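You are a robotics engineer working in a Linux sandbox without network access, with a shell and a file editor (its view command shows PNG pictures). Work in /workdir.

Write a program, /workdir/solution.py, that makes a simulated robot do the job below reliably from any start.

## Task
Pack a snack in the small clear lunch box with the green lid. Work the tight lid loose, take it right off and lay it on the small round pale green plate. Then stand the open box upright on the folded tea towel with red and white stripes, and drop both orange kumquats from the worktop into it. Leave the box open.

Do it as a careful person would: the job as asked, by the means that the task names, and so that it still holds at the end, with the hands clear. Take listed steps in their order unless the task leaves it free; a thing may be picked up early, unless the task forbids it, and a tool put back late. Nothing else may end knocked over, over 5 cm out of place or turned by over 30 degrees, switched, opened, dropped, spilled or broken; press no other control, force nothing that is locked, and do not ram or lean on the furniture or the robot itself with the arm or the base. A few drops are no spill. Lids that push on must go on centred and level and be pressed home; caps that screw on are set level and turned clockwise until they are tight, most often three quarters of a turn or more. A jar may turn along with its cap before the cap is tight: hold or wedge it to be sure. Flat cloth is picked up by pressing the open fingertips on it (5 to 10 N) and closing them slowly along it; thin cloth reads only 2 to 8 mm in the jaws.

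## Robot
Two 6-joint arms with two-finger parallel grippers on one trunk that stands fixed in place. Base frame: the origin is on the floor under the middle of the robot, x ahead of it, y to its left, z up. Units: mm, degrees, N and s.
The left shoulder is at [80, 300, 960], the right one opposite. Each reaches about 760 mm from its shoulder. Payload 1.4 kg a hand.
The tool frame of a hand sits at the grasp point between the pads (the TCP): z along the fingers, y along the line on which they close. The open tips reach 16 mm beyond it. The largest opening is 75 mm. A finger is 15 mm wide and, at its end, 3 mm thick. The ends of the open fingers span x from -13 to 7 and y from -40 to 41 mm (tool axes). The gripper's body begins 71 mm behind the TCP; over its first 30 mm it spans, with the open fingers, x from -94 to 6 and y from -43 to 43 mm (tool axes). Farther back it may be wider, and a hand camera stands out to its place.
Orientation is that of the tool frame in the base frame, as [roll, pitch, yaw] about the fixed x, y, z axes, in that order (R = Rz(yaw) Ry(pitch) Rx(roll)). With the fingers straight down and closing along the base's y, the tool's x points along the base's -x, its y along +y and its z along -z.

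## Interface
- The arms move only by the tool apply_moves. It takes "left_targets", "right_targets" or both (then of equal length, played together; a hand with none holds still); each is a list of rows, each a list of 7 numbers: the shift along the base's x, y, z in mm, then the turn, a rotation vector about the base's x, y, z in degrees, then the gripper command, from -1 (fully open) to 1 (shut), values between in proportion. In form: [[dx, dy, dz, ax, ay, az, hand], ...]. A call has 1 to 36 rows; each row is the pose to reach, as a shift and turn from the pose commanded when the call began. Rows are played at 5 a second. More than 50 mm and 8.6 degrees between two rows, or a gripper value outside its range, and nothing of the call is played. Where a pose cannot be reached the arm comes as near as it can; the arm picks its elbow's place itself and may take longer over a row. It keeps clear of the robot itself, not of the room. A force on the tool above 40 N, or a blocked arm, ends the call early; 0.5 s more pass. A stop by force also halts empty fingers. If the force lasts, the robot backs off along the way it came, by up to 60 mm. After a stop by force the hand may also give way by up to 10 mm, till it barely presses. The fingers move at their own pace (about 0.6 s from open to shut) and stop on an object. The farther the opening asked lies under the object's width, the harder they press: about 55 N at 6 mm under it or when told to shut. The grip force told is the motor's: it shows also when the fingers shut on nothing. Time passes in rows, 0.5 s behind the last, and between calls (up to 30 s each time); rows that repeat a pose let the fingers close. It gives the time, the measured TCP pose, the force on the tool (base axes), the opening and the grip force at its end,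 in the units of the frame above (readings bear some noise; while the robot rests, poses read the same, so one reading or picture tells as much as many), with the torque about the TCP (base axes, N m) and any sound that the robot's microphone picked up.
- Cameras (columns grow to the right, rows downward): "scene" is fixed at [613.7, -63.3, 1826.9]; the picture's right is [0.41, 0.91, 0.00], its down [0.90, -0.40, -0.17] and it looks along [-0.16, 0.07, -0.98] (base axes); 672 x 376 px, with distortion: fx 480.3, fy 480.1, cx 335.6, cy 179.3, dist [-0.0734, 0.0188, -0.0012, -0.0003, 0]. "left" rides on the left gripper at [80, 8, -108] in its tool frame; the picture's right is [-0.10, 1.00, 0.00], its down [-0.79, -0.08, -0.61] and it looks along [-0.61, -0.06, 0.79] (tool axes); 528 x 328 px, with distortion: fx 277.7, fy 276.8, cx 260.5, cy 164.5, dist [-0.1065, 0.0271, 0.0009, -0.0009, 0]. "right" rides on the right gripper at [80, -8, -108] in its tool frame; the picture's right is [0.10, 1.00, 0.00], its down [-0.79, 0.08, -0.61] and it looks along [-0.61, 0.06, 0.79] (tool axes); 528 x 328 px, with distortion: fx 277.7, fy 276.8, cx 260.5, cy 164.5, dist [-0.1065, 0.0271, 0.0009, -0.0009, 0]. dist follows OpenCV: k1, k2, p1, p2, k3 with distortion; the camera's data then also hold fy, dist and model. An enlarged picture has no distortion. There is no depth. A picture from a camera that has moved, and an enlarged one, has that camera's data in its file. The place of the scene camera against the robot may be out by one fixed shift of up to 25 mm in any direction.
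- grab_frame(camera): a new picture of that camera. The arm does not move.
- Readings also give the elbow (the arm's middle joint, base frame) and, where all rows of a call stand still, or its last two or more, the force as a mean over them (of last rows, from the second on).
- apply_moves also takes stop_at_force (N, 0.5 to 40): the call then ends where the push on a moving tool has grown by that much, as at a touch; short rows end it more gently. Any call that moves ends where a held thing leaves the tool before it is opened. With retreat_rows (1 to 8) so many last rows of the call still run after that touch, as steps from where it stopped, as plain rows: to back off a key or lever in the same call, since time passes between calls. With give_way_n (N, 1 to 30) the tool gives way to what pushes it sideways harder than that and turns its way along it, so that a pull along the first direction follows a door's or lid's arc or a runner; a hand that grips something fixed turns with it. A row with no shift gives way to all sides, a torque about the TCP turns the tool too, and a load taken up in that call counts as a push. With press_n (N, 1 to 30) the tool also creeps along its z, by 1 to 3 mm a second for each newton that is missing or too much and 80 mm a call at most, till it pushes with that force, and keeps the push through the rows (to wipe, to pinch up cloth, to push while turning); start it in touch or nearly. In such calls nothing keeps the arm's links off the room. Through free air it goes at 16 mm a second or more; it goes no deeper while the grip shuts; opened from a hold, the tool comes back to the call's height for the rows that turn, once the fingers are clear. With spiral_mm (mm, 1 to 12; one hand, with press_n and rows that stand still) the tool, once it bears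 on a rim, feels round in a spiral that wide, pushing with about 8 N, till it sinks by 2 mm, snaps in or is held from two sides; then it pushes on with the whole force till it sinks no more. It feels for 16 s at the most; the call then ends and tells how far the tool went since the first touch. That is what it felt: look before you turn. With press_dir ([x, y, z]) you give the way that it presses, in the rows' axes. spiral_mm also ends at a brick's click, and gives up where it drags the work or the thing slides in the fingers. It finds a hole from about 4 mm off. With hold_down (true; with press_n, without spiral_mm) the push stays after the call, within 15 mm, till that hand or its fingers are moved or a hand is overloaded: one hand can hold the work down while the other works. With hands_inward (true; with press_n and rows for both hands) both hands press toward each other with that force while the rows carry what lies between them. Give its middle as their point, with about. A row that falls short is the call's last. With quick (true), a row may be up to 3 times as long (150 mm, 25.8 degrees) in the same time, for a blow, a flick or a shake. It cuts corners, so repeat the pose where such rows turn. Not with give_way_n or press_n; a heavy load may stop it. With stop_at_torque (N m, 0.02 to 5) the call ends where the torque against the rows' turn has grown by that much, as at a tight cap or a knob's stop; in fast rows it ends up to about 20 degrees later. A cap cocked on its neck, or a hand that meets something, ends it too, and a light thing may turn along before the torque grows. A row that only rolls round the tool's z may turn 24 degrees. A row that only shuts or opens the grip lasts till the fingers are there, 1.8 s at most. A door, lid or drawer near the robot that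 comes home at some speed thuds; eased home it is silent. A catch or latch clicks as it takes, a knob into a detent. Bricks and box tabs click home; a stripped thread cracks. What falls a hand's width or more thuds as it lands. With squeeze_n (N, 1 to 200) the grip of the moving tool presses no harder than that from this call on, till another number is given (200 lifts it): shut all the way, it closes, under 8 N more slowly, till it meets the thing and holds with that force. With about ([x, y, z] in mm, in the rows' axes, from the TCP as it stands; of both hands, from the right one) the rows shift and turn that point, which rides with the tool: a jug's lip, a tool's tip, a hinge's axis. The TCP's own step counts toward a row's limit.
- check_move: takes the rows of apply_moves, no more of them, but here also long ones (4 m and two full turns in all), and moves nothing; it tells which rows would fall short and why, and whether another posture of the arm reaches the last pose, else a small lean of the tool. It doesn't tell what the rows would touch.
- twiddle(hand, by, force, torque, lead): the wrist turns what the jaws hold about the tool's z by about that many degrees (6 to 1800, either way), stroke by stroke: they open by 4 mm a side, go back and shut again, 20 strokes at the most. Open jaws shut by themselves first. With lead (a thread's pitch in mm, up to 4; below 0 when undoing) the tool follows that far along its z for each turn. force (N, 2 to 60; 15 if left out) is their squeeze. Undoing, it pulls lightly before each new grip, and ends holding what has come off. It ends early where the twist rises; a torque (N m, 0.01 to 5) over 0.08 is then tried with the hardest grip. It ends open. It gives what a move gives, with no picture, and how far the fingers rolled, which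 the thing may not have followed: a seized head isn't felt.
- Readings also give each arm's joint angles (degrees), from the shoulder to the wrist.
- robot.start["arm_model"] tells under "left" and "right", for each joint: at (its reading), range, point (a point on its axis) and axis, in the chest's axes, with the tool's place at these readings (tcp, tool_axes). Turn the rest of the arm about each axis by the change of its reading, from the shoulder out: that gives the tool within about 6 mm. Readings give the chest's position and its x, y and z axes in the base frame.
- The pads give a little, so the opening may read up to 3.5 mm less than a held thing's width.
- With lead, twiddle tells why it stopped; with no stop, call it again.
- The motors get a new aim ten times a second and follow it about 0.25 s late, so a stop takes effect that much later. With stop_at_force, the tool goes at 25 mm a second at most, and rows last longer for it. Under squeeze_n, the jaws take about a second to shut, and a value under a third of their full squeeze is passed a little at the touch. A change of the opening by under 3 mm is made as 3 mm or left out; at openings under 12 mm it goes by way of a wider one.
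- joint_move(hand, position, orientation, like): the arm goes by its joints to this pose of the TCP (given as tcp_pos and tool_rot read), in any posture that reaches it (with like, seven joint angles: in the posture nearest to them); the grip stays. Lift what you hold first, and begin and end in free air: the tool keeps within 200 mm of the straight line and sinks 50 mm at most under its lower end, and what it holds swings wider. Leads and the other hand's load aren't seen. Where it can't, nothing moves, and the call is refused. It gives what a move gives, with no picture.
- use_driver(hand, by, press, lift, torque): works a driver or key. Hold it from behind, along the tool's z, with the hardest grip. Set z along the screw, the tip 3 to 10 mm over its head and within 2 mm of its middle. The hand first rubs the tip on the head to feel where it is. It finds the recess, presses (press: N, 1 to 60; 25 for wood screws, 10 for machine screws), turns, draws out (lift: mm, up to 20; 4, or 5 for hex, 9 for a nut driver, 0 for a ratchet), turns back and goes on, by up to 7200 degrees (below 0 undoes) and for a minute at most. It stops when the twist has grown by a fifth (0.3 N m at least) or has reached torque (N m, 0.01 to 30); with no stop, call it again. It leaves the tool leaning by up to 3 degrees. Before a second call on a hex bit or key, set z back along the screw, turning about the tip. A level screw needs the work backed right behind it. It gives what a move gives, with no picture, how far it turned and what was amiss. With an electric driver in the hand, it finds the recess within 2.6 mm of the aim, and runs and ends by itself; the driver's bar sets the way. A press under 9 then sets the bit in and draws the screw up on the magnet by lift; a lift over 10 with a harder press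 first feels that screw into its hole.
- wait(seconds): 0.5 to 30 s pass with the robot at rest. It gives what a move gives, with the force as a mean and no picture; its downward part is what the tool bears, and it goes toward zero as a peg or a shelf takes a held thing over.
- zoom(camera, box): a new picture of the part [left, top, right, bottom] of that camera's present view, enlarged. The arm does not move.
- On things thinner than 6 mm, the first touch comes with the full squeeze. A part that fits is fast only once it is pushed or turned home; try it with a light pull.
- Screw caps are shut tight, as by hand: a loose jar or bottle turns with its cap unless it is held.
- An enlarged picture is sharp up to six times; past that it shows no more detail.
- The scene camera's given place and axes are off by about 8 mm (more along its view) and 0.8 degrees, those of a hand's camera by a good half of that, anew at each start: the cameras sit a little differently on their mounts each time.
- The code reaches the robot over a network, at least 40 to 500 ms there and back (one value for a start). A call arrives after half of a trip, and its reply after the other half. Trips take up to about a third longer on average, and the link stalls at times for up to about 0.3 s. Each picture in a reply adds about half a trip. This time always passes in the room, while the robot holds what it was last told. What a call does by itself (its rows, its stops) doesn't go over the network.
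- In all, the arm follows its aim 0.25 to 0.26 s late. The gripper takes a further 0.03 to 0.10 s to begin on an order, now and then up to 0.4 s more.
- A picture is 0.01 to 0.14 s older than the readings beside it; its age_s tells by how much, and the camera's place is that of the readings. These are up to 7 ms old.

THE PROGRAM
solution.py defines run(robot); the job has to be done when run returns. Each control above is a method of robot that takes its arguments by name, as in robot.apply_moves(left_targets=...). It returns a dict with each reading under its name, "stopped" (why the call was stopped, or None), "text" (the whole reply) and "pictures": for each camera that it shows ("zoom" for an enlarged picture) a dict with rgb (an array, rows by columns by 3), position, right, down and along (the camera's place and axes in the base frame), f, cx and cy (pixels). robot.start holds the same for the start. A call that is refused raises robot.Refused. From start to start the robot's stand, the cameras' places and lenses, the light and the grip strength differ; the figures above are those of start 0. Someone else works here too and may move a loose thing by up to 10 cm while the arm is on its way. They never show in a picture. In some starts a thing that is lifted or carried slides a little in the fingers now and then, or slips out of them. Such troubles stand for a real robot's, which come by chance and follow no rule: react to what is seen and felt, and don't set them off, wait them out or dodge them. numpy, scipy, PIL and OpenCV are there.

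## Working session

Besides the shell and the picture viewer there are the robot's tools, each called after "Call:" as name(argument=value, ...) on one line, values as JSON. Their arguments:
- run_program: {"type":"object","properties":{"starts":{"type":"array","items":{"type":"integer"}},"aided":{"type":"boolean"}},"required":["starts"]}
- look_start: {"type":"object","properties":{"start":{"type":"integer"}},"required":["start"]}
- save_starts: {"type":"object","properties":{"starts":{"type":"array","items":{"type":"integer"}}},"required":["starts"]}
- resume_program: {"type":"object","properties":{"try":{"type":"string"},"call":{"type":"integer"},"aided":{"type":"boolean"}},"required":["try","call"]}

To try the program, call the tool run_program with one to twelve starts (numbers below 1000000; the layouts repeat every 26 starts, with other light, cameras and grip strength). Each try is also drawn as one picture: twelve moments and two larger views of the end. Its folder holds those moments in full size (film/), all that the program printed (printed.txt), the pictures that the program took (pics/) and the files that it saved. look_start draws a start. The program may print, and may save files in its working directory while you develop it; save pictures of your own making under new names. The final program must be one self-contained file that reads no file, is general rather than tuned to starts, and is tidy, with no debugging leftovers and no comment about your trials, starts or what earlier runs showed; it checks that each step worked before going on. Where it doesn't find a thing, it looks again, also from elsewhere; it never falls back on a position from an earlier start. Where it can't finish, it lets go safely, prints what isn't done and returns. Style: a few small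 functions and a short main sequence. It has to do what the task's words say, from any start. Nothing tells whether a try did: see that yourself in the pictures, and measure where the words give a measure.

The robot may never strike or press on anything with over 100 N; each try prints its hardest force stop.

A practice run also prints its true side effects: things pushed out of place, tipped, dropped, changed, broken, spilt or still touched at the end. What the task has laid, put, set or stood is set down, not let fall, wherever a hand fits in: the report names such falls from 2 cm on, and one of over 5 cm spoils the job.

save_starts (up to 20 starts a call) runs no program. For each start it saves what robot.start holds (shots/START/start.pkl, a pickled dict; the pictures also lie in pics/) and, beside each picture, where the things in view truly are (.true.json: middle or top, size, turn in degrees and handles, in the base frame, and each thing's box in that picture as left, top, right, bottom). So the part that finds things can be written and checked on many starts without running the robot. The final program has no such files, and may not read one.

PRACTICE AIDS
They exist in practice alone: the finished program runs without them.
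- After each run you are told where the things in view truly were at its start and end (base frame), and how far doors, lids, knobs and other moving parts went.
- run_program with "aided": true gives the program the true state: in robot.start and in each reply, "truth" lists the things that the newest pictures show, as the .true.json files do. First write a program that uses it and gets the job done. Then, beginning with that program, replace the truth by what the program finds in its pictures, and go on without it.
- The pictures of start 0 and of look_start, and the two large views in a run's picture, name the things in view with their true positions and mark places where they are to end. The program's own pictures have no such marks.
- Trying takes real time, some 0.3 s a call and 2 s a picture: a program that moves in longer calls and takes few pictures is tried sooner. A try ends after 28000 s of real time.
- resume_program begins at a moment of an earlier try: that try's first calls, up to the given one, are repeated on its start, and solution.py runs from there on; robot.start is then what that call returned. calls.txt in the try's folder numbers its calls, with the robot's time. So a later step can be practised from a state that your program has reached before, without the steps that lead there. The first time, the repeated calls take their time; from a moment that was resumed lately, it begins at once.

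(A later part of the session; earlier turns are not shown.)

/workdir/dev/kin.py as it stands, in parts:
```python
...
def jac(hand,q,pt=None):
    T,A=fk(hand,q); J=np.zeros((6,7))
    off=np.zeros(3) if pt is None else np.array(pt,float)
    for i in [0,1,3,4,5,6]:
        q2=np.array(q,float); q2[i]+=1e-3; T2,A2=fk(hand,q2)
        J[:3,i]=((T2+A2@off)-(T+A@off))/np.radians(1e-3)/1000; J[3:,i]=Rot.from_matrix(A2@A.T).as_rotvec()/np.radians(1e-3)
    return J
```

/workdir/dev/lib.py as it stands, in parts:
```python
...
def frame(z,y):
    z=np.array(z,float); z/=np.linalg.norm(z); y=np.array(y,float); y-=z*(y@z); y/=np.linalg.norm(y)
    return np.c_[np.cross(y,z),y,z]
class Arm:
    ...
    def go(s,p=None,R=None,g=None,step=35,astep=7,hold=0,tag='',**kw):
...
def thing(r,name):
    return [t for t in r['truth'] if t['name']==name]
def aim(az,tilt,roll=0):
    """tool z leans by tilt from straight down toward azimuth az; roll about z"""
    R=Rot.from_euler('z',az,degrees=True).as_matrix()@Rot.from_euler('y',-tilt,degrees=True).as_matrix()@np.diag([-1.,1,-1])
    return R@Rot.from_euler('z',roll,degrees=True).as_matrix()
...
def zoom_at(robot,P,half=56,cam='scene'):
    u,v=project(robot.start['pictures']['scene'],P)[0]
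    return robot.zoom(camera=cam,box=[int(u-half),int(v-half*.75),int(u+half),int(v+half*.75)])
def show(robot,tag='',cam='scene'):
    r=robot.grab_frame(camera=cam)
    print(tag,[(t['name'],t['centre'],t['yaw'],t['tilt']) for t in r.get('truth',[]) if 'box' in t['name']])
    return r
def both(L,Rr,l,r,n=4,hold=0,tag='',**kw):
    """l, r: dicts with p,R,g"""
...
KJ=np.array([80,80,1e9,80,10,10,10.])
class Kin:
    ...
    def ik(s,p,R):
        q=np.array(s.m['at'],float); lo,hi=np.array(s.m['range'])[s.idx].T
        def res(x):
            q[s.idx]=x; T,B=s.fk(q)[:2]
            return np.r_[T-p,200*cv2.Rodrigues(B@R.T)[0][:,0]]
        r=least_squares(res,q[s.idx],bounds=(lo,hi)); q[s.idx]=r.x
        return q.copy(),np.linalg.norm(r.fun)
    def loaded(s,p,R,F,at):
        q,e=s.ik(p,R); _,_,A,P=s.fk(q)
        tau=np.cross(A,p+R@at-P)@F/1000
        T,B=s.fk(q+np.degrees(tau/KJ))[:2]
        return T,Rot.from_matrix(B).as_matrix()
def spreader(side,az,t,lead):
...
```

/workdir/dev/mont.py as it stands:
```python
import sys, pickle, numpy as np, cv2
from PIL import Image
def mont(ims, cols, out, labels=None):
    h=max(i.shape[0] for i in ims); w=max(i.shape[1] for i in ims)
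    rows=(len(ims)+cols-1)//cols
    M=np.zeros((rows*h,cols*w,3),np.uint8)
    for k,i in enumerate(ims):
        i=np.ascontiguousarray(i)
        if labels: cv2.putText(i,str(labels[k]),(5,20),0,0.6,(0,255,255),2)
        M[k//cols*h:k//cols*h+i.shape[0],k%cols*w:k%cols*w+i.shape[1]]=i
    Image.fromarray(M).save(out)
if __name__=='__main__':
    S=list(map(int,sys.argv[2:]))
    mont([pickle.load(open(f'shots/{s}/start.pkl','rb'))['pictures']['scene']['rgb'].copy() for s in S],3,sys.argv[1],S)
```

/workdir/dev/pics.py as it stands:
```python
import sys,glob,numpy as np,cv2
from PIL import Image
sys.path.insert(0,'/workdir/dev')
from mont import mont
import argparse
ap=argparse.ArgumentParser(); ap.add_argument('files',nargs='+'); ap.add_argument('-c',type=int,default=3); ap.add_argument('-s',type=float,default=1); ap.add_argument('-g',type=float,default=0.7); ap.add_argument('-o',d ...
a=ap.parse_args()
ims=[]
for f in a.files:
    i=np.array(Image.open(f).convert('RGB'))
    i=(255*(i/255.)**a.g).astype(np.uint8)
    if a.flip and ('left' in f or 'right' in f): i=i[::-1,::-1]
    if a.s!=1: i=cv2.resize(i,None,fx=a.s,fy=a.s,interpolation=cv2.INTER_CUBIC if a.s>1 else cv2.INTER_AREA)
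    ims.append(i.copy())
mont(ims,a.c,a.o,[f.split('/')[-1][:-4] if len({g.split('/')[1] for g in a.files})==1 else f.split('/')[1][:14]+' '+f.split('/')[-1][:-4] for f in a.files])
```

Call:
run_program(starts=[0], aided=true)

```text
start 0: the program ran to its end; ended at 27 s after 21 calls; force stops 0; side effects: lunch box is still touched; picture: runs/008_start0/film.png
truly, at the start (base frame, mm): food box middle [620.0, -130.0, 903.0], turned -90.0 degrees; folded tea towel middle [660.0, 70.0, 878.0], turned -90.0 degrees; kumquat middle [530.0, -30.0, 883.0], turned -90.0 degrees; kumquat middle [529.0, 50.0, 883.0], turned -90.0 degrees; small plate middle [600.0, -330.0, 880.0], turned -90.0 degrees; food box lid middle [620.0, -130.0, 938.0], turned -90.0 degrees; peninsula top drawer middle [737.0, 118.0, 708.0], slid to 0.0 (shut 0.0, open 450.0); tumbler middle [845.0, 300.0, 925.0], turned -90.0 degrees
truly, at the end (base frame, mm): food box middle [616.0, -130.0, 906.0], turned -87.0 degrees; folded tea towel middle [660.0, 70.0, 878.0], turned -90.0 degrees; kumquat middle [530.0, -30.0, 883.0], turned -90.0 degrees; food box lid middle [616.0, -131.0, 941.0], turned -87.0 degrees; small plate middle [600.0, -330.0, 880.0], turned -90.0 degrees; rice bowl middle [822.0, -350.0, 897.0], turned -90.0 degrees; peninsula top drawer middle [737.0, 118.0, 708.0], slid to 0.0 (shut 0.0, open 450.0); tumbler middle [835.0, 180.0, 925.0], turned -90.0 degrees; lotus seeds jar middle [960.0, -70.0, 918.0], turned -90.0 degrees; lotus seeds jar lid middle [960.0, -70.0, 963.0], turned -90.0 degrees; colander middle [970.0, -425.0, 918.0], turned -90.0 degrees; tumbler middle [845.0, 300.0, 925.0], turned -90.0 degrees
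truly, parts that move: peninsula top drawer slides from 0 (shut) to 450 (open) mm: 0 at the start, 0 to 0 on the way, 0 at the end
.9 
    dev [-5.5 -5.2  1. ] [-0.3 -0.2 -1.4]
    dev [-1.6  4.3  2.7] [ 0.3 -0.8  1.4]
P7 l at [578.3 -52.2 930.7] err [18.5 31.2 -9.7] aerr [2.4 0.8 6.2] F [-3.6  7.2  0.6] w 0.0 40.0 
P7 r at [ 582.9 -208.6  931. ] err [ 14.8 -30.4   0.8] aerr [-2.1 -0.9 -6.2] F [ 0.7 -5.9  0.3] w 0.0 41.2 
    dev [-6.4 -7.   2. ] [-0.6 -0.3 -1.6]
    dev [-1.5  6.1  2.7] [ 0.4 -0.9  1.5]
P11 l at [576.8 -54.2 931.3] err [ 32.8  49.5 -17.6] aerr [ 4.1  1.5 10.3] F [-5.1 12.1  1.1] w 0.0 41.0 
P11 r at [ 582.7 -207.3  931.4] err [ 25.2 -48.6  -1.7] aerr [ -3.5  -1.  -10.5] F [-0.1 -9.8  1.1] w 0.0 40.9 
    dev [-8.  -9.1  2.6] [-0.7 -0.3 -2. ]
    dev [-1.7  7.4  3.2] [ 0.5 -0.9  1.7]
sq [('food box', [616.0, -131.0, 903.0], -85.0, 0), ('food box lid', [617.0, -131.0, 938.0], -85.0, 0)]
sq [('food box', [616.0, -131.0, 903.0], -85.0, 0), ('food box lid', [617.0, -131.0, 938.0], -85.0, 0)]
w13 l at [577.1 -53.5 931. ] err [ 33.1  50.2 -17.9] aerr [ 4.2  1.6 10.3] F [-3.9 12.2  0. ] w 0.0 40.5 
w13 r at [ 584.7 -208.   934.3] err [ 27.2 -49.3   1.2] aerr [ -3.1  -1.6 -10.8] F [ -0.3 -10.   -0.2] w 12.7 0.1 
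w [('food box', [616.0, -130.0, 904.0], -86.0, 1), ('food box lid', [616.0, -131.0, 939.0], -86.0, 1)]
w17 l at [577.2 -53.4 931. ] err [ 33.2  50.3 -17.9] aerr [ 4.2  1.6 10.4] F [-4.  11.5  1.4] w 0.0 40.8 
w17 r at [ 585.2 -208.4  934.6] err [ 27.7 -49.7   1.5] aerr [ -3.4  -1.8 -10.9] F [-0.6 -9.4  0.5] w 16.3 0.0 
w [('food box', [616.0, -130.0, 904.0], -86.0, 1), ('food box lid', [616.0, -131.0, 939.0], -86.0, 1)]
w21 l at [577.3 -53.3 930.9] err [ 33.3  50.4 -18. ] aerr [ 4.2  1.6 10.4] F [-3.1 11.6  0.4] w 0.0 40.7 
w21 r at [ 585.8 -208.9  935.2] err [ 28.3 -50.2   2.1] aerr [ -3.4  -2.  -11. ] F [ 0.4 -8.2  0.9] w 21.1 0.1 
w [('food box', [616.0, -130.0, 905.0], -87.0, 1), ('food box lid', [616.0, -131.0, 940.0], -87.0, 1)]
w25 l at [577.4 -53.1 930.9] err [ 33.4  50.6 -18. ] aerr [ 4.2  1.6 10.4] F [-4.  11.   0.9] w 0.0 41.1 
w25 r at [ 586.2 -209.2  935.3] err [ 28.7 -50.5   2.2] aerr [ -3.6  -2.1 -11. ] F [  2.  -10.1   0. ] w 24.7 0.1 
w [('food box', [616.0, -130.0, 905.0], -87.0, 2), ('food box lid', [616.0, -131.0, 940.0], -87.0, 2)]
w29 l at [577.4 -53.1 930.9] err [ 33.4  50.6 -18. ] aerr [ 4.2  1.6 10.4] F [-4.1 11.1  1.2] w 0.0 40.8 
w29 r at [ 586.2 -209.7  935.3] err [ 28.7 -51.    2.2] aerr [ -3.6  -2.1 -11.1] F [ 2.1 -9.2 -0.2] w 28.3 0.0 
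w [('food box', [616.0, -130.0, 906.0], -87.0, 2), ('food box lid', [616.0, -131.0, 941.0], -87.0, 2)]
```

```bash
cd /workdir; D=$(ls -d runs/* | tail -1); python3 dev/pics.py -c 3 -g 0.6 $(ls $D/pics/*.png | grep -v 000_ | tail -n 8 | sed '4d;6d')
```

```text
(no output)
```

View /workdir/dev/v.png

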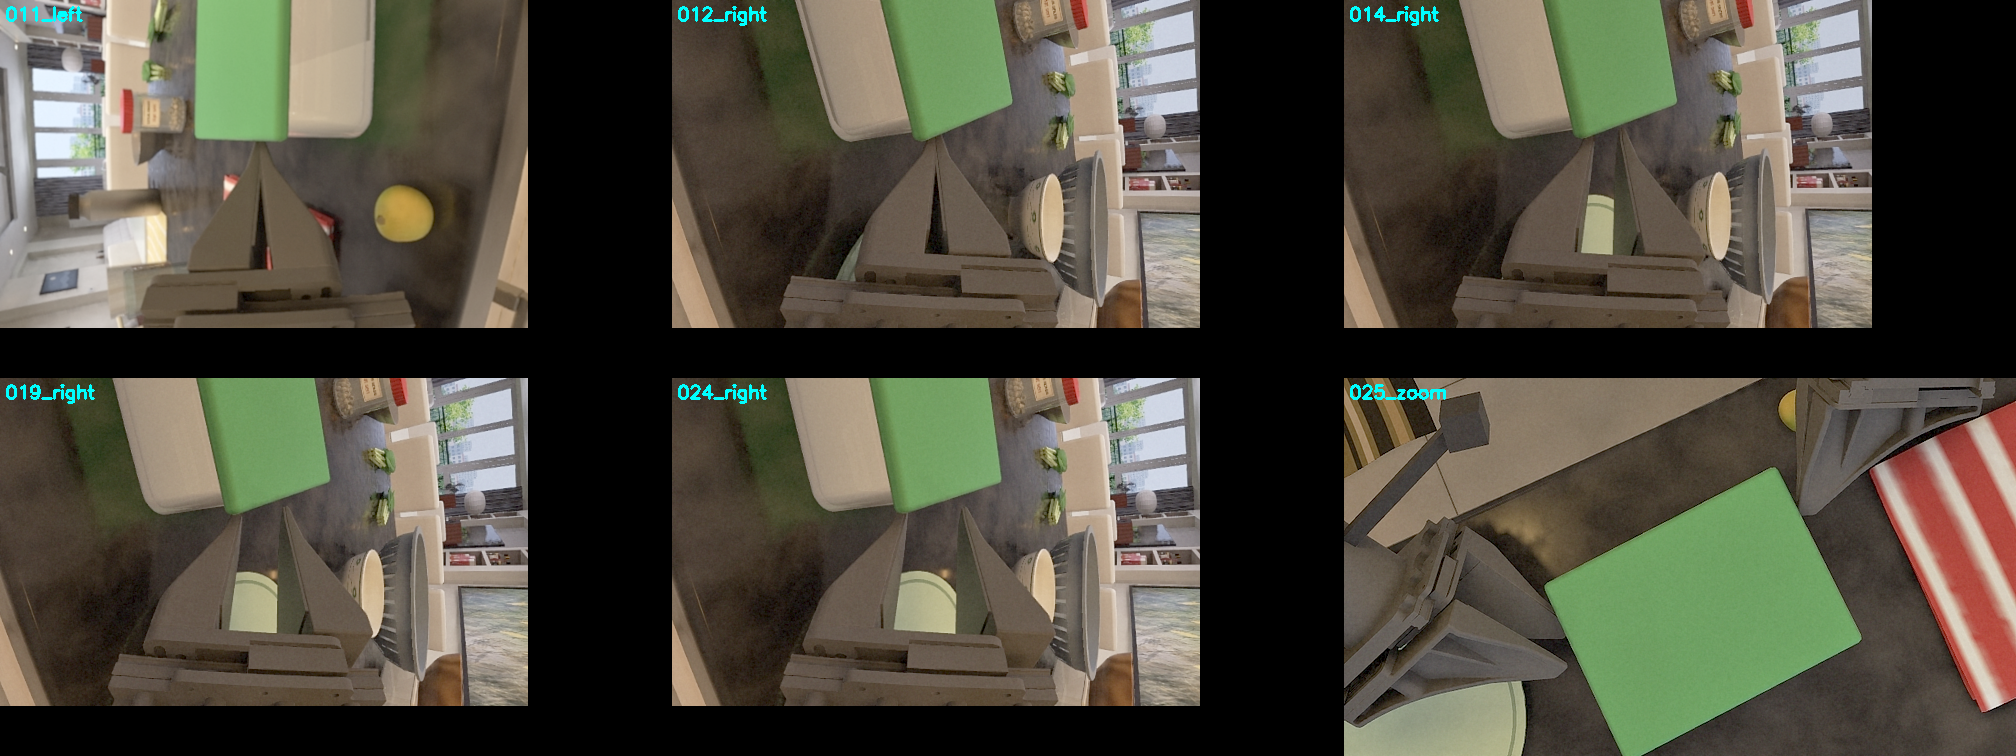

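```bash
cd /workdir; cat > dev/vis.py <<'E'
import numpy as np, cv2, json
from PIL import Image
from scipy.optimize import least_squares
from scipy.spatial.transform import Rotation as Rot
def load(f):
    p=json.load(open(f[:-4]+'.json')); p={k:(np.array(v) if isinstance(v,list) else v) for k,v in p.items()}
    p['rgb']=np.array(Image.open(f).convert('RGB')); return p
def axes(p): return Rot.from_matrix(np.c_[p['right'],p['down'],p['along']]).as_matrix()
def Kmat(p): return np.array([[p['f'],0,p['cx']],[0,p.get('fy',p['f']),p['cy']],[0,0,1]])
def undist(p,uv): return cv2.undistortPointsIter(np.array(uv,float).reshape(-1,1,2),Kmat(p),np.array(p.get('dist',np.zeros(5)),float),None,None,(3,20,1e-6))[:,0]
def topix(p,xy): return cv2.projectPoints(np.c_[xy,np.ones(len(xy))],np.zeros(3),np.zeros(3),Kmat(p),np.array(p.get('dist',np.zeros(5)),float))[0][:,0]
def green(p):
    a=p['rgb'].astype(np.float32); a=cv2.GaussianBlur(a,(0,0),0.7)
    g=a[...,1]-np.maximum(a[...,0],a[...,2])
    return g,g/(a[...,1]+8)
def lid_edge(p,near=None):
    g,c=green(p)
    m=((c>0.2)&(g>12)).astype(np.uint8); m=cv2.morphologyEx(m,cv2.MORPH_OPEN,np.ones((3,3)))
    n,lab,st,cen=cv2.connectedComponentsWithStats(m)
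    k=1+np.argmax([g[lab==i].sum() if st[i,4]>100 else 0 for i in range(1,n)])
    m=(lab==k).astype(np.uint8)
    C=max(cv2.findContours(m,cv2.RETR_EXTERNAL,cv2.CHAIN_APPROX_NONE)[0],key=len)[:,0].astype(float)
    T=np.roll(C,-3,0)-np.roll(C,3,0); T/=np.linalg.norm(T,axis=1)[:,None]+1e-9; N=np.c_[-T[:,1],T[:,0]]
    H,W=m.shape; ok=(C[:,0]>5)&(C[:,1]>5)&(C[:,0]<W-6)&(C[:,1]<H-6); C=C[ok][::2];N=N[ok][::2]
    s=np.arange(-4,4.01,.25); S=(C[:,None]+N[:,None]*s[None,:,None]).astype(np.float32)
    v=cv2.remap(g,S[...,0],S[...,1],cv2.INTER_LINEAR)
    lo=v[:,-4:].mean(1); hi=v[:,2:7].mean(1)
    fr=np.clip((v-lo[:,None])/np.maximum(hi-lo,1)[:,None],0,1)
    off=-4.125+fr.sum(1)*.25
    return C+N*off[:,None]
def slab(L=150,W=110,top=0,bot=-7,r=3):
    a=np.radians(np.arange(0,360,22.5)+11.25); P=[]
    for z,ins in ((top,r*.6),(top-r*.6,0),(bot+r*.6,0),(bot,r*.6)):
        P.append(np.c_[np.sign(np.cos(a))*(W/2-r)+(r-ins)*np.cos(a),np.sign(np.sin(a))*(L/2-r)+(r-ins)*np.sin(a),np.full(len(a),z)])
    return np.vstack(P)
def hull_dist(Q,xy):
    h=Q[cv2.convexHull((Q*1000).astype(np.float32),returnPoints=False)[:,0]]
    e=np.roll(h,-1,0)-h; n=np.c_[e[:,1],-e[:,0]]; n/=np.linalg.norm(n,axis=1)[:,None]+1e-12
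    return (xy@n.T-(h*n).sum(1)).max(1)
def fit_cam(p,M,xy,prior=(1/10,1/4)):
    """true camera pose from known model points M (base frame)"""
    R0=axes(p); c0=p['position']
    def res(x):
        R=Rot.from_rotvec(np.radians(x[3:])).as_matrix()@R0; c=(M-c0-x[:3])@R
        return np.r_[hull_dist(c[:,:2]/c[:,2:],xy)*p['f'],x[:3]*prior[0],x[3:]*prior[1]]
    x=np.zeros(6)
    for sc in (8,2,.5): x=least_squares(res,x,loss='cauchy',f_scale=sc,diff_step=None).x
    R=Rot.from_rotvec(np.radians(x[3:])).as_matrix()@R0
    return x,R,c0+x[:3],res(x)[:-6]
E
cat > dev/t1.py <<'E'
import sys; sys.path.insert(0,'dev')
from vis import *
from mont import mont
np.set_printoptions(precision=1,suppress=True,linewidth=150)
ims=[]
for f in ['003_start0/pics/006_right','003_start0/pics/012_right','003_start0/pics/016_left','007_start0/pics/005_left','007_start0/pics/006_right','004_start0/pics/008_right']:
    p=load('runs/'+f+'.png'); uv=lid_edge(p); xy=undist(p,uv)
    for bot in (-4,-6,-8,-10):
        M=slab(bot=bot)+[620,-130,940]
        x,R,c,r=fit_cam(p,M,xy)
        tcp0=p['position']+axes(p)@[0,0,134]; tcp=c+R@[0,0,134]
        print(f,bot,x,'tcp err',tcp-tcp0,'med %.2f'%np.median(abs(r)),'%.2f'%(abs(r)<.5).mean())
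    im=cv2.resize(p['rgb'],None,fx=1.2,fy=1.2)
    for (u,v),e in zip(uv,r): cv2.circle(im,(int((u+.5)*1.2),int((v+.5)*1.2)),1,(255,0,255) if abs(e)<1 else (255,255,0),-1)
    ims.append(im)
mont(ims,3,'dev/v.png')
E
python3 dev/t1.py
```

```text
003_start0/pics/006_right -4 [  3.9  84.6  11.1  -2.8   3.  -17.8] tcp err [-2.5 44.3  5.3] med 0.25 0.59
003_start0/pics/006_right -6 [  3.4  84.7   4.6  -2.6   1.8 -17.8] tcp err [-1.8 44.4  1.3] med 0.24 0.59
003_start0/pics/006_right -8 [  0.7  84.6  -0.1  -2.4   0.8 -17.8] tcp err [-3.6 44.4 -1.4] med 0.25 0.59
003_start0/pics/006_right -10 [ -1.8  84.6  -4.8  -2.3  -0.1 -17.8] tcp err [-5.2 44.4 -4.1] med 0.25 0.59
003_start0/pics/012_right -4 [-0.4 12.9  1.3  1.9  3.4 -3.1] tcp err [ 3.   9.  -0.9] med 0.16 0.81
003_start0/pics/012_right -6 [-7.   1.2  3.1  1.9  3.5 -2.9] tcp err [-3.9 -2.4  0.9] med 0.16 0.82
003_start0/pics/012_right -8 [-12.1  -6.6   2.7   2.1   3.3  -3. ] tcp err [ -8.8 -10.2   1.1] med 0.18 0.79
003_start0/pics/012_right -10 [-18.3 -18.4   4.4   2.1   3.3  -2.7] tcp err [-15.4 -21.6   2.7] med 0.17 0.75
003_start0/pics/016_left -4 [-5.  -4.2 -0.4 -0.3 -0.2  1.6] tcp err [-1.6 -2.6  0.4] med 0.21 0.90
003_start0/pics/016_left -6 [-8.1  5.2  0.2 -0.5 -0.1  1.5] tcp err [-5.1  6.6  1.3] med 0.20 0.91
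003_start0/pics/016_left -8 [-10.9  15.5   1.2  -0.6  -0.    1.2] tcp err [-8.6 16.4  2.5] med 0.18 0.91
003_start0/pics/016_left -10 [-14.   26.9   3.   -0.7   0.2   0.9] tcp err [-12.3  27.5   4.3] med 0.19 0.92
007_start0/pics/005_left -4 [ 2.3 -1.1  4.  -0.9  0.   0.3] tcp err [ 2.2 -1.7  3.6] med 0.09 0.99
007_start0/pics/005_left -6 [-0.1 -1.1  1.8 -0.9 -0.8  0.3] tcp err [ 0.7 -1.6  2.9] med 0.09 0.99
007_start0/pics/005_left -8 [-3.  -1.1  0.1 -0.9 -1.4  0.3] tcp err [-1.5 -1.6  2.4] med 0.09 0.99
007_start0/pics/005_left -10 [-6.8 -1.  -0.4 -0.9 -1.8  0.3] tcp err [-4.8 -1.5  2.7] med 0.09 0.99
007_start0/pics/006_right -4 [  4.3 -10.2  20.    3.3   7.   -1.4] tcp err [-5.5 -8.5  5.4] med 0.10 0.99
007_start0/pics/006_right -6 [  1.6 -10.4  18.7   3.3   6.4  -1.5] tcp err [-7.4 -8.8  5.2] med 0.10 0.99
007_start0/pics/006_right -8 [ -0.5 -10.3  15.9   3.3   5.5  -1.5] tcp err [-8.3 -8.9  4. ] med 0.10 0.99
007_start0/pics/006_right -10 [-2.2 -9.9 12.   3.2  4.3 -1.7] tcp err [-8.5 -9.   2.2] med 0.11 0.97
004_start0/pics/008_right -4 [ 0.3 -4.3  1.7  2.8  3.1  0.3] tcp err [ 0.7 -3.8 -7.3] med 0.07 0.99
004_start0/pics/008_right -6 [ 0.3 -4.3  1.7  2.8  3.1  0.3] tcp err [ 0.7 -3.8 -7.3] med 0.07 0.99
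004_start0/pics/008_right -8 [ 0.3 -4.3  1.7  2.8  3.1  0.3] tcp err [ 0.7 -3.8 -7.3] med 0.07 0.99
004_start0/pics/008_right -10 [ 0.3 -4.3  1.7  2.8  3.1  0.3] tcp err [ 0.7 -3.8 -7.3] med 0.07 0.99
```

```bash
cd /workdir; cat runs/007_start0/calls.txt | tail -3; cat > dev/e5.py <<'E'
def run(robot):
    r=show(robot,'x','left')
    robot.zoom(camera='left',box=[160,80,360,205])
    robot.zoom(camera='right',box=[160,80,360,205])
    robot.wait(seconds=10)
    show(robot,'x','left')
E
cat dev/lib.py dev/e5.py > solution.py
```

```text
17 24.1 s apply_moves
18 24.5 s grab_frame
19 24.9 s zoom
```

Call:
resume_program(try="runs/007_start0", call=18, aided=true)

```text
start 0: the program ran to its end; ended at 37 s after 5 calls; force stops 0; side effects: lunch box is still touched; picture: runs/009_start0/film.png
truly, at the start (base frame, mm): food box middle [620.0, -130.0, 903.0], turned -90.0 degrees; folded tea towel middle [660.0, 70.0, 878.0], turned -90.0 degrees; kumquat middle [530.0, -30.0, 883.0], turned -90.0 degrees; kumquat middle [529.0, 50.0, 883.0], turned -90.0 degrees; small plate middle [600.0, -330.0, 880.0], turned -90.0 degrees; food box lid middle [620.0, -130.0, 938.0], turned -90.0 degrees; peninsula top drawer middle [737.0, 118.0, 708.0], slid to 0.0 (shut 0.0, open 450.0); tumbler middle [845.0, 300.0, 925.0], turned -90.0 degrees
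truly, at the end (base frame, mm): food box middle [619.0, -131.0, 910.0], turned -89.0 degrees; folded tea towel middle [660.0, 70.0, 878.0], turned -90.0 degrees; kumquat middle [530.0, -30.0, 883.0], turned -90.0 degrees; food box lid middle [619.0, -134.0, 945.0], turned -89.0 degrees; small plate middle [600.0, -330.0, 880.0], turned -90.0 degrees; rice bowl middle [822.0, -350.0, 897.0], turned -90.0 degrees; peninsula top drawer middle [737.0, 118.0, 708.0], slid to 0.0 (shut 0.0, open 450.0); tumbler middle [835.0, 180.0, 925.0], turned -90.0 degrees; lotus seeds jar middle [960.0, -70.0, 918.0], turned -90.0 degrees; lotus seeds jar lid middle [960.0, -70.0, 963.0], turned -90.0 degrees; colander middle [970.0, -425.0, 918.0], turned -90.0 degrees; tumbler middle [845.0, 300.0, 925.0], turned -90.0 degrees
truly, parts that move: peninsula top drawer slides from 0 (shut) to 450 (open) mm: 0 at the start, 0 to 0 on the way, 0 at the end
x [('food box', [619.0, -131.0, 910.0], -89.0, 6), ('food box lid', [619.0, -134.0, 945.0], -89.0, 6)]
x [('food box', [619.0, -131.0, 910.0], -89.0, 6), ('food box lid', [619.0, -134.0, 945.0], -89.0, 6)]
```

```bash
cd /workdir; D=$(ls -d runs/* | tail -1); python3 dev/pics.py -c 2 -g 0.6 $(ls $D/pics/*.png | tail -n 4)
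```

```text
(no output)
```

View /workdir/dev/v.png

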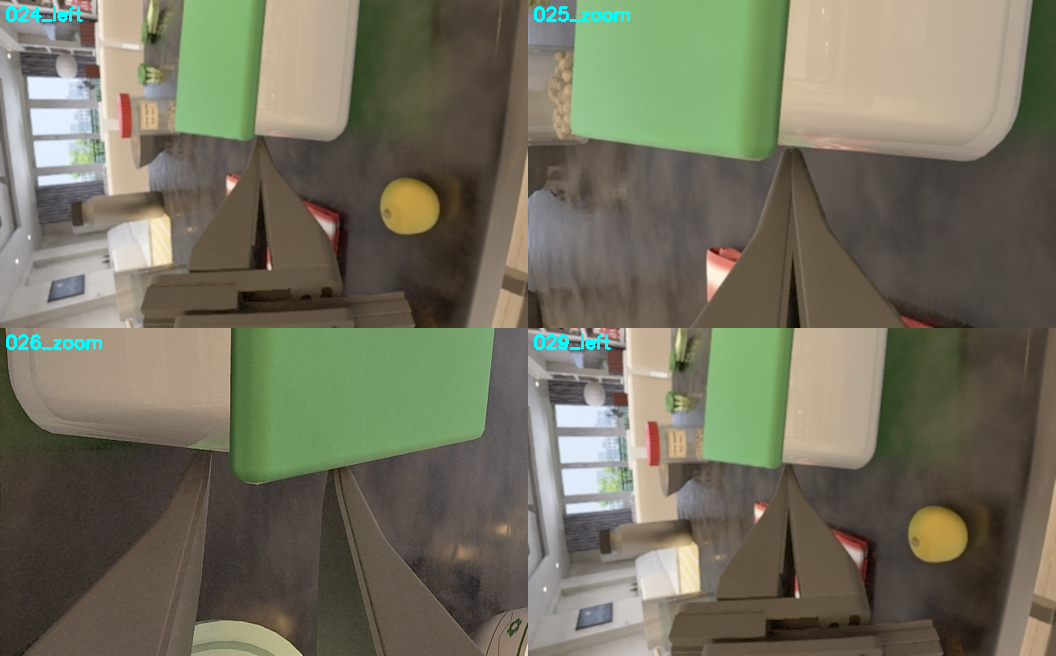

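```bash
cd /workdir; cat > dev/e6.py <<'E'
def run(robot):
    L=Arm(robot,'left'); Rr=Arm(robot,'right'); L.k=Kin(robot,'left'); Rr.k=Kin(robot,'right')
    L.s=-1; Rr.s=1
    both(L,Rr,dict(p=[400,300,1000],R=aim(0,10),g=1),dict(p=[400,-300,1000],R=aim(0,10),g=1),n=4)
    def tg(f): return [f(a) for a in (L,Rr)]
    import io,contextlib
    for mode in (0,1):
        tip=np.array([6,0,16.])
        b=thing(robot.grab_frame(camera='scene'),'food box')[0]['centre']
        for a in (L,Rr):
            a.T=spreader(a.s,30,58,5) if mode==0 else aim(55*a.s,55); a.c=np.array([b[0]-20,b[1]-72*a.s,916.]); a.P=a.c-a.T@tip
        with contextlib.redirect_stdout(io.StringIO()):
            both(L,Rr,*tg(lambda a:dict(p=a.P+[-20,-25*a.s,70],R=a.T)),n=16)
            both(L,Rr,*tg(lambda a:dict(p=a.P+[0,-15*a.s,-4],R=a.T)),n=4)
        for P,Z in ((3,0),(10,0),(10,-1),(10,-2),(10,-3),(10,-4),(10,-5),(10,-6),(10,-7),(0,0)):
            t=[]
            for a in (L,Rr):
                p,R=a.k.loaded(a.P+[0,0,-3],a.T,np.array([0,P*a.s,Z]),tip); t.append(dict(p=p,R=R))
            with contextlib.redirect_stdout(io.StringIO()):
                r=both(L,Rr,*t,n=6,hold=2)
            print(P,Z,[(np.round(a.mp+a.mR@tip-a.c,1).tolist(),a.F.tolist()) for a in (L,Rr)],r['stopped'])
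            if P and min((a.mp+a.mR@tip-a.c)[2] for a in (L,Rr))<-14:
                with contextlib.redirect_stdout(io.StringIO()): both(L,Rr,*tg(lambda a:dict(p=a.P,R=a.T)),n=6)
                break
        show(robot,'end')
        with contextlib.redirect_stdout(io.StringIO()):
            both(L,Rr,*tg(lambda a:dict(p=a.P+[0,-20*a.s,5],R=a.T)),n=4)
            both(L,Rr,*tg(lambda a:dict(p=a.P+[-20,-25*a.s,70],R=a.T)),n=4)
E
cat dev/lib.py dev/e6.py > solution.py
```

```text
(no output)
```

Call:
run_program(starts=[0], aided=true)

```text
start 0: the program ran to its end; ended at 67 s after 32 calls; force stops 0; side effects: none; picture: runs/010_start0/film.png
truly, at the start (base frame, mm): food box middle [620.0, -130.0, 903.0], turned -90.0 degrees; folded tea towel middle [660.0, 70.0, 878.0], turned -90.0 degrees; kumquat middle [530.0, -30.0, 883.0], turned -90.0 degrees; kumquat middle [529.0, 50.0, 883.0], turned -90.0 degrees; small plate middle [600.0, -330.0, 880.0], turned -90.0 degrees; food box lid middle [620.0, -130.0, 938.0], turned -90.0 degrees; peninsula top drawer middle [737.0, 118.0, 708.0], slid to 0.0 (shut 0.0, open 450.0); tumbler middle [845.0, 300.0, 925.0], turned -90.0 degrees
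truly, at the end (base frame, mm): food box middle [623.0, -130.0, 903.0], turned -88.0 degrees; folded tea towel middle [660.0, 70.0, 878.0], turned -90.0 degrees; kumquat middle [530.0, -30.0, 883.0], turned -90.0 degrees; kumquat middle [529.0, 49.0, 883.0], turned -90.0 degrees; food box lid middle [623.0, -130.0, 938.0], turned -88.0 degrees; small plate middle [600.0, -330.0, 880.0], turned -90.0 degrees; rice bowl middle [822.0, -350.0, 897.0], turned -90.0 degrees; tumbler middle [835.0, 180.0, 925.0], turned -90.0 degrees; peninsula top drawer middle [737.0, 118.0, 708.0], slid to 0.0 (shut 0.0, open 450.0); lotus seeds jar lid middle [960.0, -70.0, 963.0], turned -90.0 degrees; lotus seeds jar middle [960.0, -70.0, 918.0], turned -90.0 degrees; tumbler middle [845.0, 300.0, 925.0], turned -90.0 degrees
truly, parts that move: peninsula top drawer slides from 0 (shut) to 450 (open) mm: 0 at the start, 0 to 0 on the way, 0 at the end
 l at [400.7 298.5 994.5] err [ 0.7 -1.5 -5.5] aerr [ 0.   0.8 -0.2] F [ 5.8 -0.6  1. ] w 0.0 40.6 
 r at [ 399.4 -300.1  995. ] err [-0.6 -0.1 -5. ] aerr [0.3 0.9 0.1] F [-0.7 -0.5 -2.7] w 0.0 41.0 
3 0 [([-3.8, -5.0, 4.5], [-4.4, 5.2, 1.3]), ([-0.7, 4.1, 2.5], [0.7, -3.2, 1.8])] None
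10 0 [([-5.9, -8.4, 5.5], [-3.0, 10.1, 0.9]), ([-1.7, 7.2, 2.9], [-0.3, -8.0, -0.9])] None
10 -1 [([-8.2, -7.8, -2.1], [-0.8, 8.9, 0.7]), ([-3.3, 7.9, -0.7], [0.3, -8.6, 0.7])] None
10 -2 [([-11.1, -7.3, -8.9], [-0.2, 9.9, 2.5]), ([-6.0, 7.7, -6.7], [-0.4, -8.1, 2.1])] None
10 -3 [([-11.7, -7.3, -11.0], [-3.8, 9.8, 4.3]), ([-8.0, 7.7, -11.0], [-0.4, -8.2, 2.7])] None
10 -4 [([-12.5, -7.0, -12.3], [-2.0, 10.0, 4.3]), ([-8.2, 7.7, -12.2], [-0.1, -8.4, 2.4])] None
10 -5 [([-13.0, -6.9, -13.8], [1.1, 8.8, 5.4]), ([-8.5, 7.6, -13.2], [-1.1, -7.4, 4.5])] None
10 -6 [([-14.1, -6.8, -15.5], [-0.3, 9.5, 6.7]), ([-9.2, 8.0, -14.5], [-0.1, -8.4, 5.0])] None
end [('food box', [617.0, -130.0, 903.0], -87.0, 0), ('food box lid', [617.0, -130.0, 938.0], -87.0, 0)]
3 0 [([1.1, 3.1, 3.7], [-5.7, 6.4, -0.5]), ([2.6, -2.5, 4.2], [3.1, -5.6, 2.6])] None
10 0 [([-0.1, 0.2, 4.5], [-7.8, 14.9, -1.4]), ([2.8, 0.9, 4.8], [-1.3, -10.8, 1.4])] None
10 -1 [([-0.3, 0.4, 4.2], [-3.9, 13.0, 0.8]), ([2.7, 0.9, 4.4], [-2.1, -9.7, 2.2])] None
10 -2 [([-0.2, 0.3, 3.6], [-4.2, 12.9, 2.3]), ([2.5, 0.7, 3.8], [-3.4, -10.0, 1.1])] None
10 -3 [([-0.3, 0.4, 3.1], [-4.6, 11.6, 2.7]), ([2.5, 0.7, 3.5], [1.0, -10.7, 4.4])] None
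10 -4 [([-0.4, 0.4, 2.8], [-0.6, 10.8, 5.6]), ([2.1, 0.8, 3.4], [-1.8, -9.8, 4.1])] None
10 -5 [([-0.5, 0.6, 2.4], [1.0, 9.7, 6.8]), ([2.1, 0.8, 3.1], [-0.6, -9.8, 4.3])] None
10 -6 [([-0.6, 0.7, 1.7], [-4.7, 13.1, 5.4]), ([1.8, 0.8, 2.5], [-0.7, -10.5, 6.8])] None
10 -7 [([-0.6, 0.0, 0.7], [-1.6, 10.3, 6.8]), ([-11.9, -0.4, -25.6], [3.3, -8.8, 3.5])] None
end [('food box', [623.0, -131.0, 903.0], -88.0, 0), ('food box lid', [623.0, -131.0, 938.0], -88.0, 0)]
```

```bash
cd /workdir; cat >> dev/lib.py <<'E'
import io,contextlib
def quiet(): return contextlib.redirect_stdout(io.StringIO())
E
cat > dev/e7.py <<'E'
def run(robot):
    L=Arm(robot,'left'); Rr=Arm(robot,'right'); L.k=Kin(robot,'left')
    with quiet(): L.go([400,300,1000],aim(0,10),g=1)
    tip=np.array([0,0,16.])
    for t,roll in ((5,0),(20,0),(35,0),(45,0),(58,0),(20,90),(40,90),(55,90),(45,-115)):
        T=aim(0,t,roll); c=np.array([515.,300,870]); P=c-T@tip
        if roll: c=np.array([530.,300,870]); P=c-T@tip
        with quiet():
            L.go(P+[0,0,60],T); L.go(P+[0,0,0],T)
        out=[]
        for Y in (0,1,2,3,4,5,6,7,8,9):
            p,R=L.k.loaded(P,T,np.array([0,Y,-8]),tip)
            with quiet(): r=L.go(p,R,step=10,hold=2)
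            d=L.mp+L.mR@tip-c
            if Y==0: d0=d; F0=L.F
            out.append(round(d[1]-d0[1],1))
            if out[-1]>12 or r['stopped']: break
        print(t,roll,np.round(T.T@[0,0,-1],2),'z',round(d0[2],1),F0,[float(o) for o in out],r['stopped'])
        with quiet(): L.go(P+[0,0,0],T); L.go(P+[0,0,60],T)
E
cat dev/lib.py dev/e7.py > solution.py
```

```text
(no output)
```

Call:
run_program(starts=[0])

```text
start 0: the program ran to its end; ended at 188 s after 126 calls; force stops 0; side effects: none; picture: runs/011_start0/film.png
truly, at the start (base frame, mm): food box middle [620.0, -130.0, 903.0], turned -90.0 degrees; folded tea towel middle [660.0, 70.0, 878.0], turned -90.0 degrees; kumquat middle [530.0, -30.0, 883.0], turned -90.0 degrees; kumquat middle [529.0, 50.0, 883.0], turned -90.0 degrees; small plate middle [600.0, -330.0, 880.0], turned -90.0 degrees; food box lid middle [620.0, -130.0, 938.0], turned -90.0 degrees; peninsula top drawer middle [737.0, 118.0, 708.0], slid to 0.0 (shut 0.0, open 450.0); tumbler middle [845.0, 300.0, 925.0], turned -90.0 degrees
truly, at the end (base frame, mm): food box middle [620.0, -130.0, 903.0], turned -90.0 degrees; folded tea towel middle [660.0, 70.0, 878.0], turned -90.0 degrees; kumquat middle [530.0, -30.0, 883.0], turned -90.0 degrees; kumquat middle [529.0, 50.0, 883.0], turned -90.0 degrees; small plate middle [600.0, -330.0, 880.0], turned -90.0 degrees; food box lid middle [620.0, -130.0, 938.0], turned -90.0 degrees; tumbler middle [845.0, 300.0, 925.0], turned -90.0 degrees; tumbler middle [835.0, 180.0, 925.0], turned -90.0 degrees; peninsula top drawer middle [737.0, 118.0, 708.0], slid to 0.0 (shut 0.0, open 450.0); sponge middle [880.0, 430.0, 886.0]
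truly, parts that move: peninsula top drawer slides from 0 (shut) to 450 (open) mm: 0 at the start, 0 to 0 on the way, 0 at the end
5 0 [0.09 0.   1.  ] z -0.6 [4.1 0.6 9.4] [0.0, 1.3, 1.8, 2.0, 2.3, 2.9, 3.3, 5.5, 9.1, 11.7] None
20 0 [0.34 0.   0.94] z -0.7 [-1.6 -0.1  7.2] [0.0, 2.2, 2.7, 3.2, 3.5, 3.9, 4.3, 4.6, 5.2, 7.9] None
35 0 [0.57 0.   0.82] z -0.6 [-1.8  0.   7.2] [0.0, 1.9, 2.8, 3.2, 3.7, 4.0, 4.6, 4.9, 5.3, 7.0] None
45 0 [0.71 0.   0.71] z -0.8 [-0.7  0.2 10.4] [0.0, 2.3, 3.0, 3.4, 4.0, 4.3, 4.6, 4.9, 5.3, 6.4] None
58 0 [0.85 0.   0.53] z -0.8 [-2.6  0.4  9.9] [0.0, 1.9, 2.4, 2.8, 3.4, 3.5, 3.9, 4.1, 4.8, 8.4] None
20 90 [ 0.   -0.34  0.94] z -2.7 [ 1.2 -1.1  8.3] [0.0, 2.0, 2.7, 3.3, 4.0, 4.5, 4.8, 7.1, 8.5, 16.2] None
40 90 [ 0.   -0.64  0.77] z -4.0 [-0.8  0.7  6.5] [0.0, 2.1, 3.1, 3.9, 4.2, 4.7, 5.0, 6.2, 8.5, 10.7] None
55 90 [ 0.   -0.82  0.57] z -4.6 [-0.3  0.6  8.3] [0.0, 2.4, 3.4, 3.8, 4.2, 4.6, 5.0, 6.7, 9.8, 13.2] None
45 -115 [-0.3   0.64  0.71] z -1.9 [3.7 1.4 5.3] [0.0, 1.6, 3.6, 4.1, 4.4, 4.8, 8.6, 11.7, 15.6] None
```

```bash
cd /workdir; cat >> dev/lib.py <<'E'
def spreader2(side,az,t,lead,flip=-1):
    az,t=np.radians([az*side,t]); z=np.array([np.cos(az)*np.sin(t),np.sin(az)*np.sin(t),-np.cos(t)])
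    n=np.array([0,side,0.]); up=np.cross(z,n); up*=np.sign(up[2]); up/=np.linalg.norm(up)
    x=np.cross(up,z); x*=np.sign(x@n)
    a=np.arcsin(np.sin(np.radians(lead))/(x@n))
    up=up*np.cos(a)-x*np.sin(a)
    return frame(z,up*side*flip)
def hand_pts(w=0):
    P=[]
    for x in np.linspace(-100,8,12):
        for s in (-1,1):
            for z in (-71,-85,-101): P.append([x,s*45,z])
            P.append([x,s*(w/2+32),-68])
    for f in np.linspace(0,1,8):
        for x0,x1 in ((-8,-90),(6,8)):
            for s in (-1,1): P.append([x0+(x1-x0)*f,s*(w/2+3+29*f**1.3),16-84*f])
    for a in np.radians(np.arange(0,360,30)):
        for z in (-110,-140,-170,-200,-230): P.append([-44+32*np.cos(a),32*np.sin(a),z])
    for d in np.array(np.meshgrid([-12,12],[-20,20],[-12,12])).T.reshape(-1,3): P.append(np.array([80,0,-108])+d)
    return np.array(P)
E
python3 - <<'E'
import sys; sys.path.insert(0,'dev')
from kin import *
from lib import *
np.set_printoptions(precision=2,suppress=True,linewidth=150)
for az,t,lead in ((50,85,5),(55,85,5),(55,80,5),(55,75,5),(60,80,5),(65,80,5),(70,85,4)):
  for h,s in (('right',1),('left',-1)):
    T=spreader2(s,az,t,lead); c=np.array([590,-130-72*s,924]); P=c-T@[-7,0,16]
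    q,e,a=ik(h,P,T); H=P+hand_pts(6)@T.T
    floor=np.where(H[:,0]>490,870,0)
    floor=np.where(np.hypot(H[:,0]-600,H[:,1]+330)<82,890,floor)
    floor=np.where((abs(H[:,0]-660)<82)&(abs(H[:,1]-70)<80),887,floor)
    for k in (-30,50): floor=np.where(np.hypot(H[:,0]-530,H[:,1]-k)<20,896,floor)
    up=T[:,1]*np.sign(T[2,1]); i=np.argmin(H[:,2]-floor)
    J=jac(h,q,[-7,0,16])[:3]; C=J@np.diag(1000/KJ)@J.T
    print(az,t,h,q.round(),round(e,1),'phi %.0f'%np.degrees(np.arccos(up[2])),'clear %.0f'%(H[i,2]-floor[i]),hand_pts(6)[i].round(),'n',T.T@[0,s,0],'C %.1f'%np.linalg.norm(C[:,1]))
E
```

```text
50 85 right [ -3.  37.   0. 125. -63.  38. -83.] 0.0 phi 15 clear 1 [ 92.  20. -96.] n [-0.64  0.09  0.76] C 6.1
50 85 left [ 32.  47.   0. 105. -56.  72. -78.] 0.0 phi 15 clear -9 [   8.  -45. -101.] n [-0.64 -0.09  0.76] C 7.0
55 85 right [ -4.  38.   0. 121. -59.  31. -83.] 0.0 phi 17 clear -6 [  8.  45. -71.] n [-0.57  0.09  0.82] C 5.9
55 85 left [ 30.  47.   0. 104. -55.  65. -77.] 0.0 phi 17 clear -9 [   8.  -45. -101.] n [-0.57 -0.09  0.82] C 6.8
55 80 right [ -4.  33.   0. 119. -43.  33. -84.] 0.0 phi 24 clear -2 [ 92.  20. -96.] n [-0.58  0.09  0.81] C 5.9
55 80 left [ 30.  44.   0. 102. -44.  66. -72.] 0.0 phi 24 clear 1 [ 92. -20. -96.] n [-0.58 -0.09  0.81] C 6.9
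55 75 right [ -3.  30.   0. 116. -28.  35. -84.] 0.0 phi 32 clear 0 [ 92.  20. -96.] n [-0.61  0.09  0.79] C 6.0
55 75 left [ 30.  41.   0.  99. -34.  66. -68.] 0.0 phi 32 clear 3 [ 92. -20. -96.] n [-0.61 -0.09  0.79] C 7.0
60 80 right [ -5.  34.   0. 115. -36.  27. -84.] 0.0 phi 28 clear -7 [ 92.  20. -96.] n [-0.51  0.09  0.85] C 5.7
60 80 left [ 28.  44.   0. 100. -42.  59. -70.] 0.0 phi 28 clear -4 [ 92. -20. -96.] n [-0.51 -0.09  0.85] C 6.6
65 80 right [ -6.  36.   0. 109. -25.  21. -86.] 0.0 phi 33 clear -14 [ 92.  20. -96.] n [-0.44  0.09  0.89] C 5.4
65 80 left [ 26.  45.   0.  97. -39.  52. -66.] 0.0 phi 33 clear -11 [ 92. -20. -96.] n [-0.44 -0.09  0.89] C 6.3
70 85 right [ -8.  41.   0. 107. -36.  13. -87.] 0.0 phi 25 clear -16 [ 92.  20. -96.] n [-0.34  0.07  0.94] C 5.0
70 85 left [ 25.  49.   0.  97. -49.  45. -70.] 0.0 phi 25 clear -13 [ 92. -20. -96.] n [-0.34 -0.07  0.94] C 5.9
```

```bash
cd /workdir; cat >> dev/lib.py <<'E'
def setup(robot):
    L=Arm(robot,'left'); Rr=Arm(robot,'right'); L.k=Kin(robot,'left'); Rr.k=Kin(robot,'right'); L.s=-1; Rr.s=1
    return L,Rr
def dual(L,Rr,f,n=None,hold=0,**kw):
    t=[f(a) for a in (L,Rr)]
    if n is None:
        n=int(max(max(np.linalg.norm(x.get('p',a.p)-a.p)/30,np.degrees(Rot.from_matrix(x.get('R',a.R)@a.R.T).magnitude())/6) for x,a in zip(t,(L,Rr))))+1
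    with quiet(): r=both(L,Rr,*t,n=n,hold=hold,**kw)
    if r['stopped']: print('STOP',r['stopped'])
    extra=[x for x in r['text'].split('\n') if not x.startswith(('left','right','time','chest'))]
    if extra: print(extra)
    return r
def push(a,F,tip,d=(0,0,0),**kw):
    p,R=a.k.loaded(a.P+d,a.T,np.array(F,float),tip); return dict(p=p,R=R,**kw)
def state(tag,L,Rr,tip):
    print(tag,' | '.join('%s %s %s F%s w%.1f'%(a.name[0],np.round(a.mp+a.mR@tip-a.c,1),np.round(np.degrees(Rot.from_matrix(a.mR@a.T.T).as_rotvec()),1),a.F,a.w) for a in (L,Rr)))
E
cat > dev/e8.py <<'E'
def run(robot):
    L,Rr=setup(robot); tip=np.array([-7,0,16.])
    dual(L,Rr,lambda a:dict(p=np.array([400,-300*a.s,1000]),R=aim(0,10),g=1))
    for a in (L,Rr): a.T=aim(55*a.s,55); a.c=np.array([615,-130-72*a.s,912.]); a.P=a.c-a.T@tip
    dual(L,Rr,lambda a:dict(p=a.P+[-20,-25*a.s,70],R=a.T))
    dual(L,Rr,lambda a:dict(p=a.P+[0,-15*a.s,-4],R=a.T))
    dual(L,Rr,lambda a:push(a,[0,4*a.s,0],tip),n=4)
    dual(L,Rr,lambda a:push(a,[0,4*a.s,0],tip,[-65,-5,0]),n=8)
    dual(L,Rr,lambda a:dict(p=a.P+[-65,-5-20*a.s,10],R=a.T),n=5)
    dual(L,Rr,lambda a:dict(p=a.P+[-85,-5-30*a.s,70],R=a.T))
    b=show(robot,'moved'); b=thing(b,'food box')[0]['centre']
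    for lead in (4,):
        for a in (L,Rr): a.T=spreader2(a.s,55,82,lead-(2 if a.s>0 else 0)); a.c=np.array([b[0]-28,b[1]-72*a.s,922.]); a.P=a.c-a.T@tip
        dual(L,Rr,lambda a:dict(p=a.P+[-20,-25*a.s,50],R=a.T))
        dual(L,Rr,lambda a:dict(p=a.P+[0,-15*a.s,-4],R=a.T))
        state('near',L,Rr,tip)
        for P in (3,8,13):
            dual(L,Rr,lambda a:push(a,[0,P*a.s,0],tip,[0,0,-3]),n=6,hold=2); state(P,L,Rr,tip)
        show(robot,'sq','left'); show(robot,'sq','right')
        for w in (13,17,21,25,29):
            dual(L,Rr,lambda a:dict(g=1-2*w/75),n=3); state(w,L,Rr,tip)
            show(robot,'w','right')
        show(robot,'w','left')
    zoom_at(robot,[560,-130,900],80)
E
cat dev/lib.py dev/e8.py > solution.py
```

```text
(no output)
```

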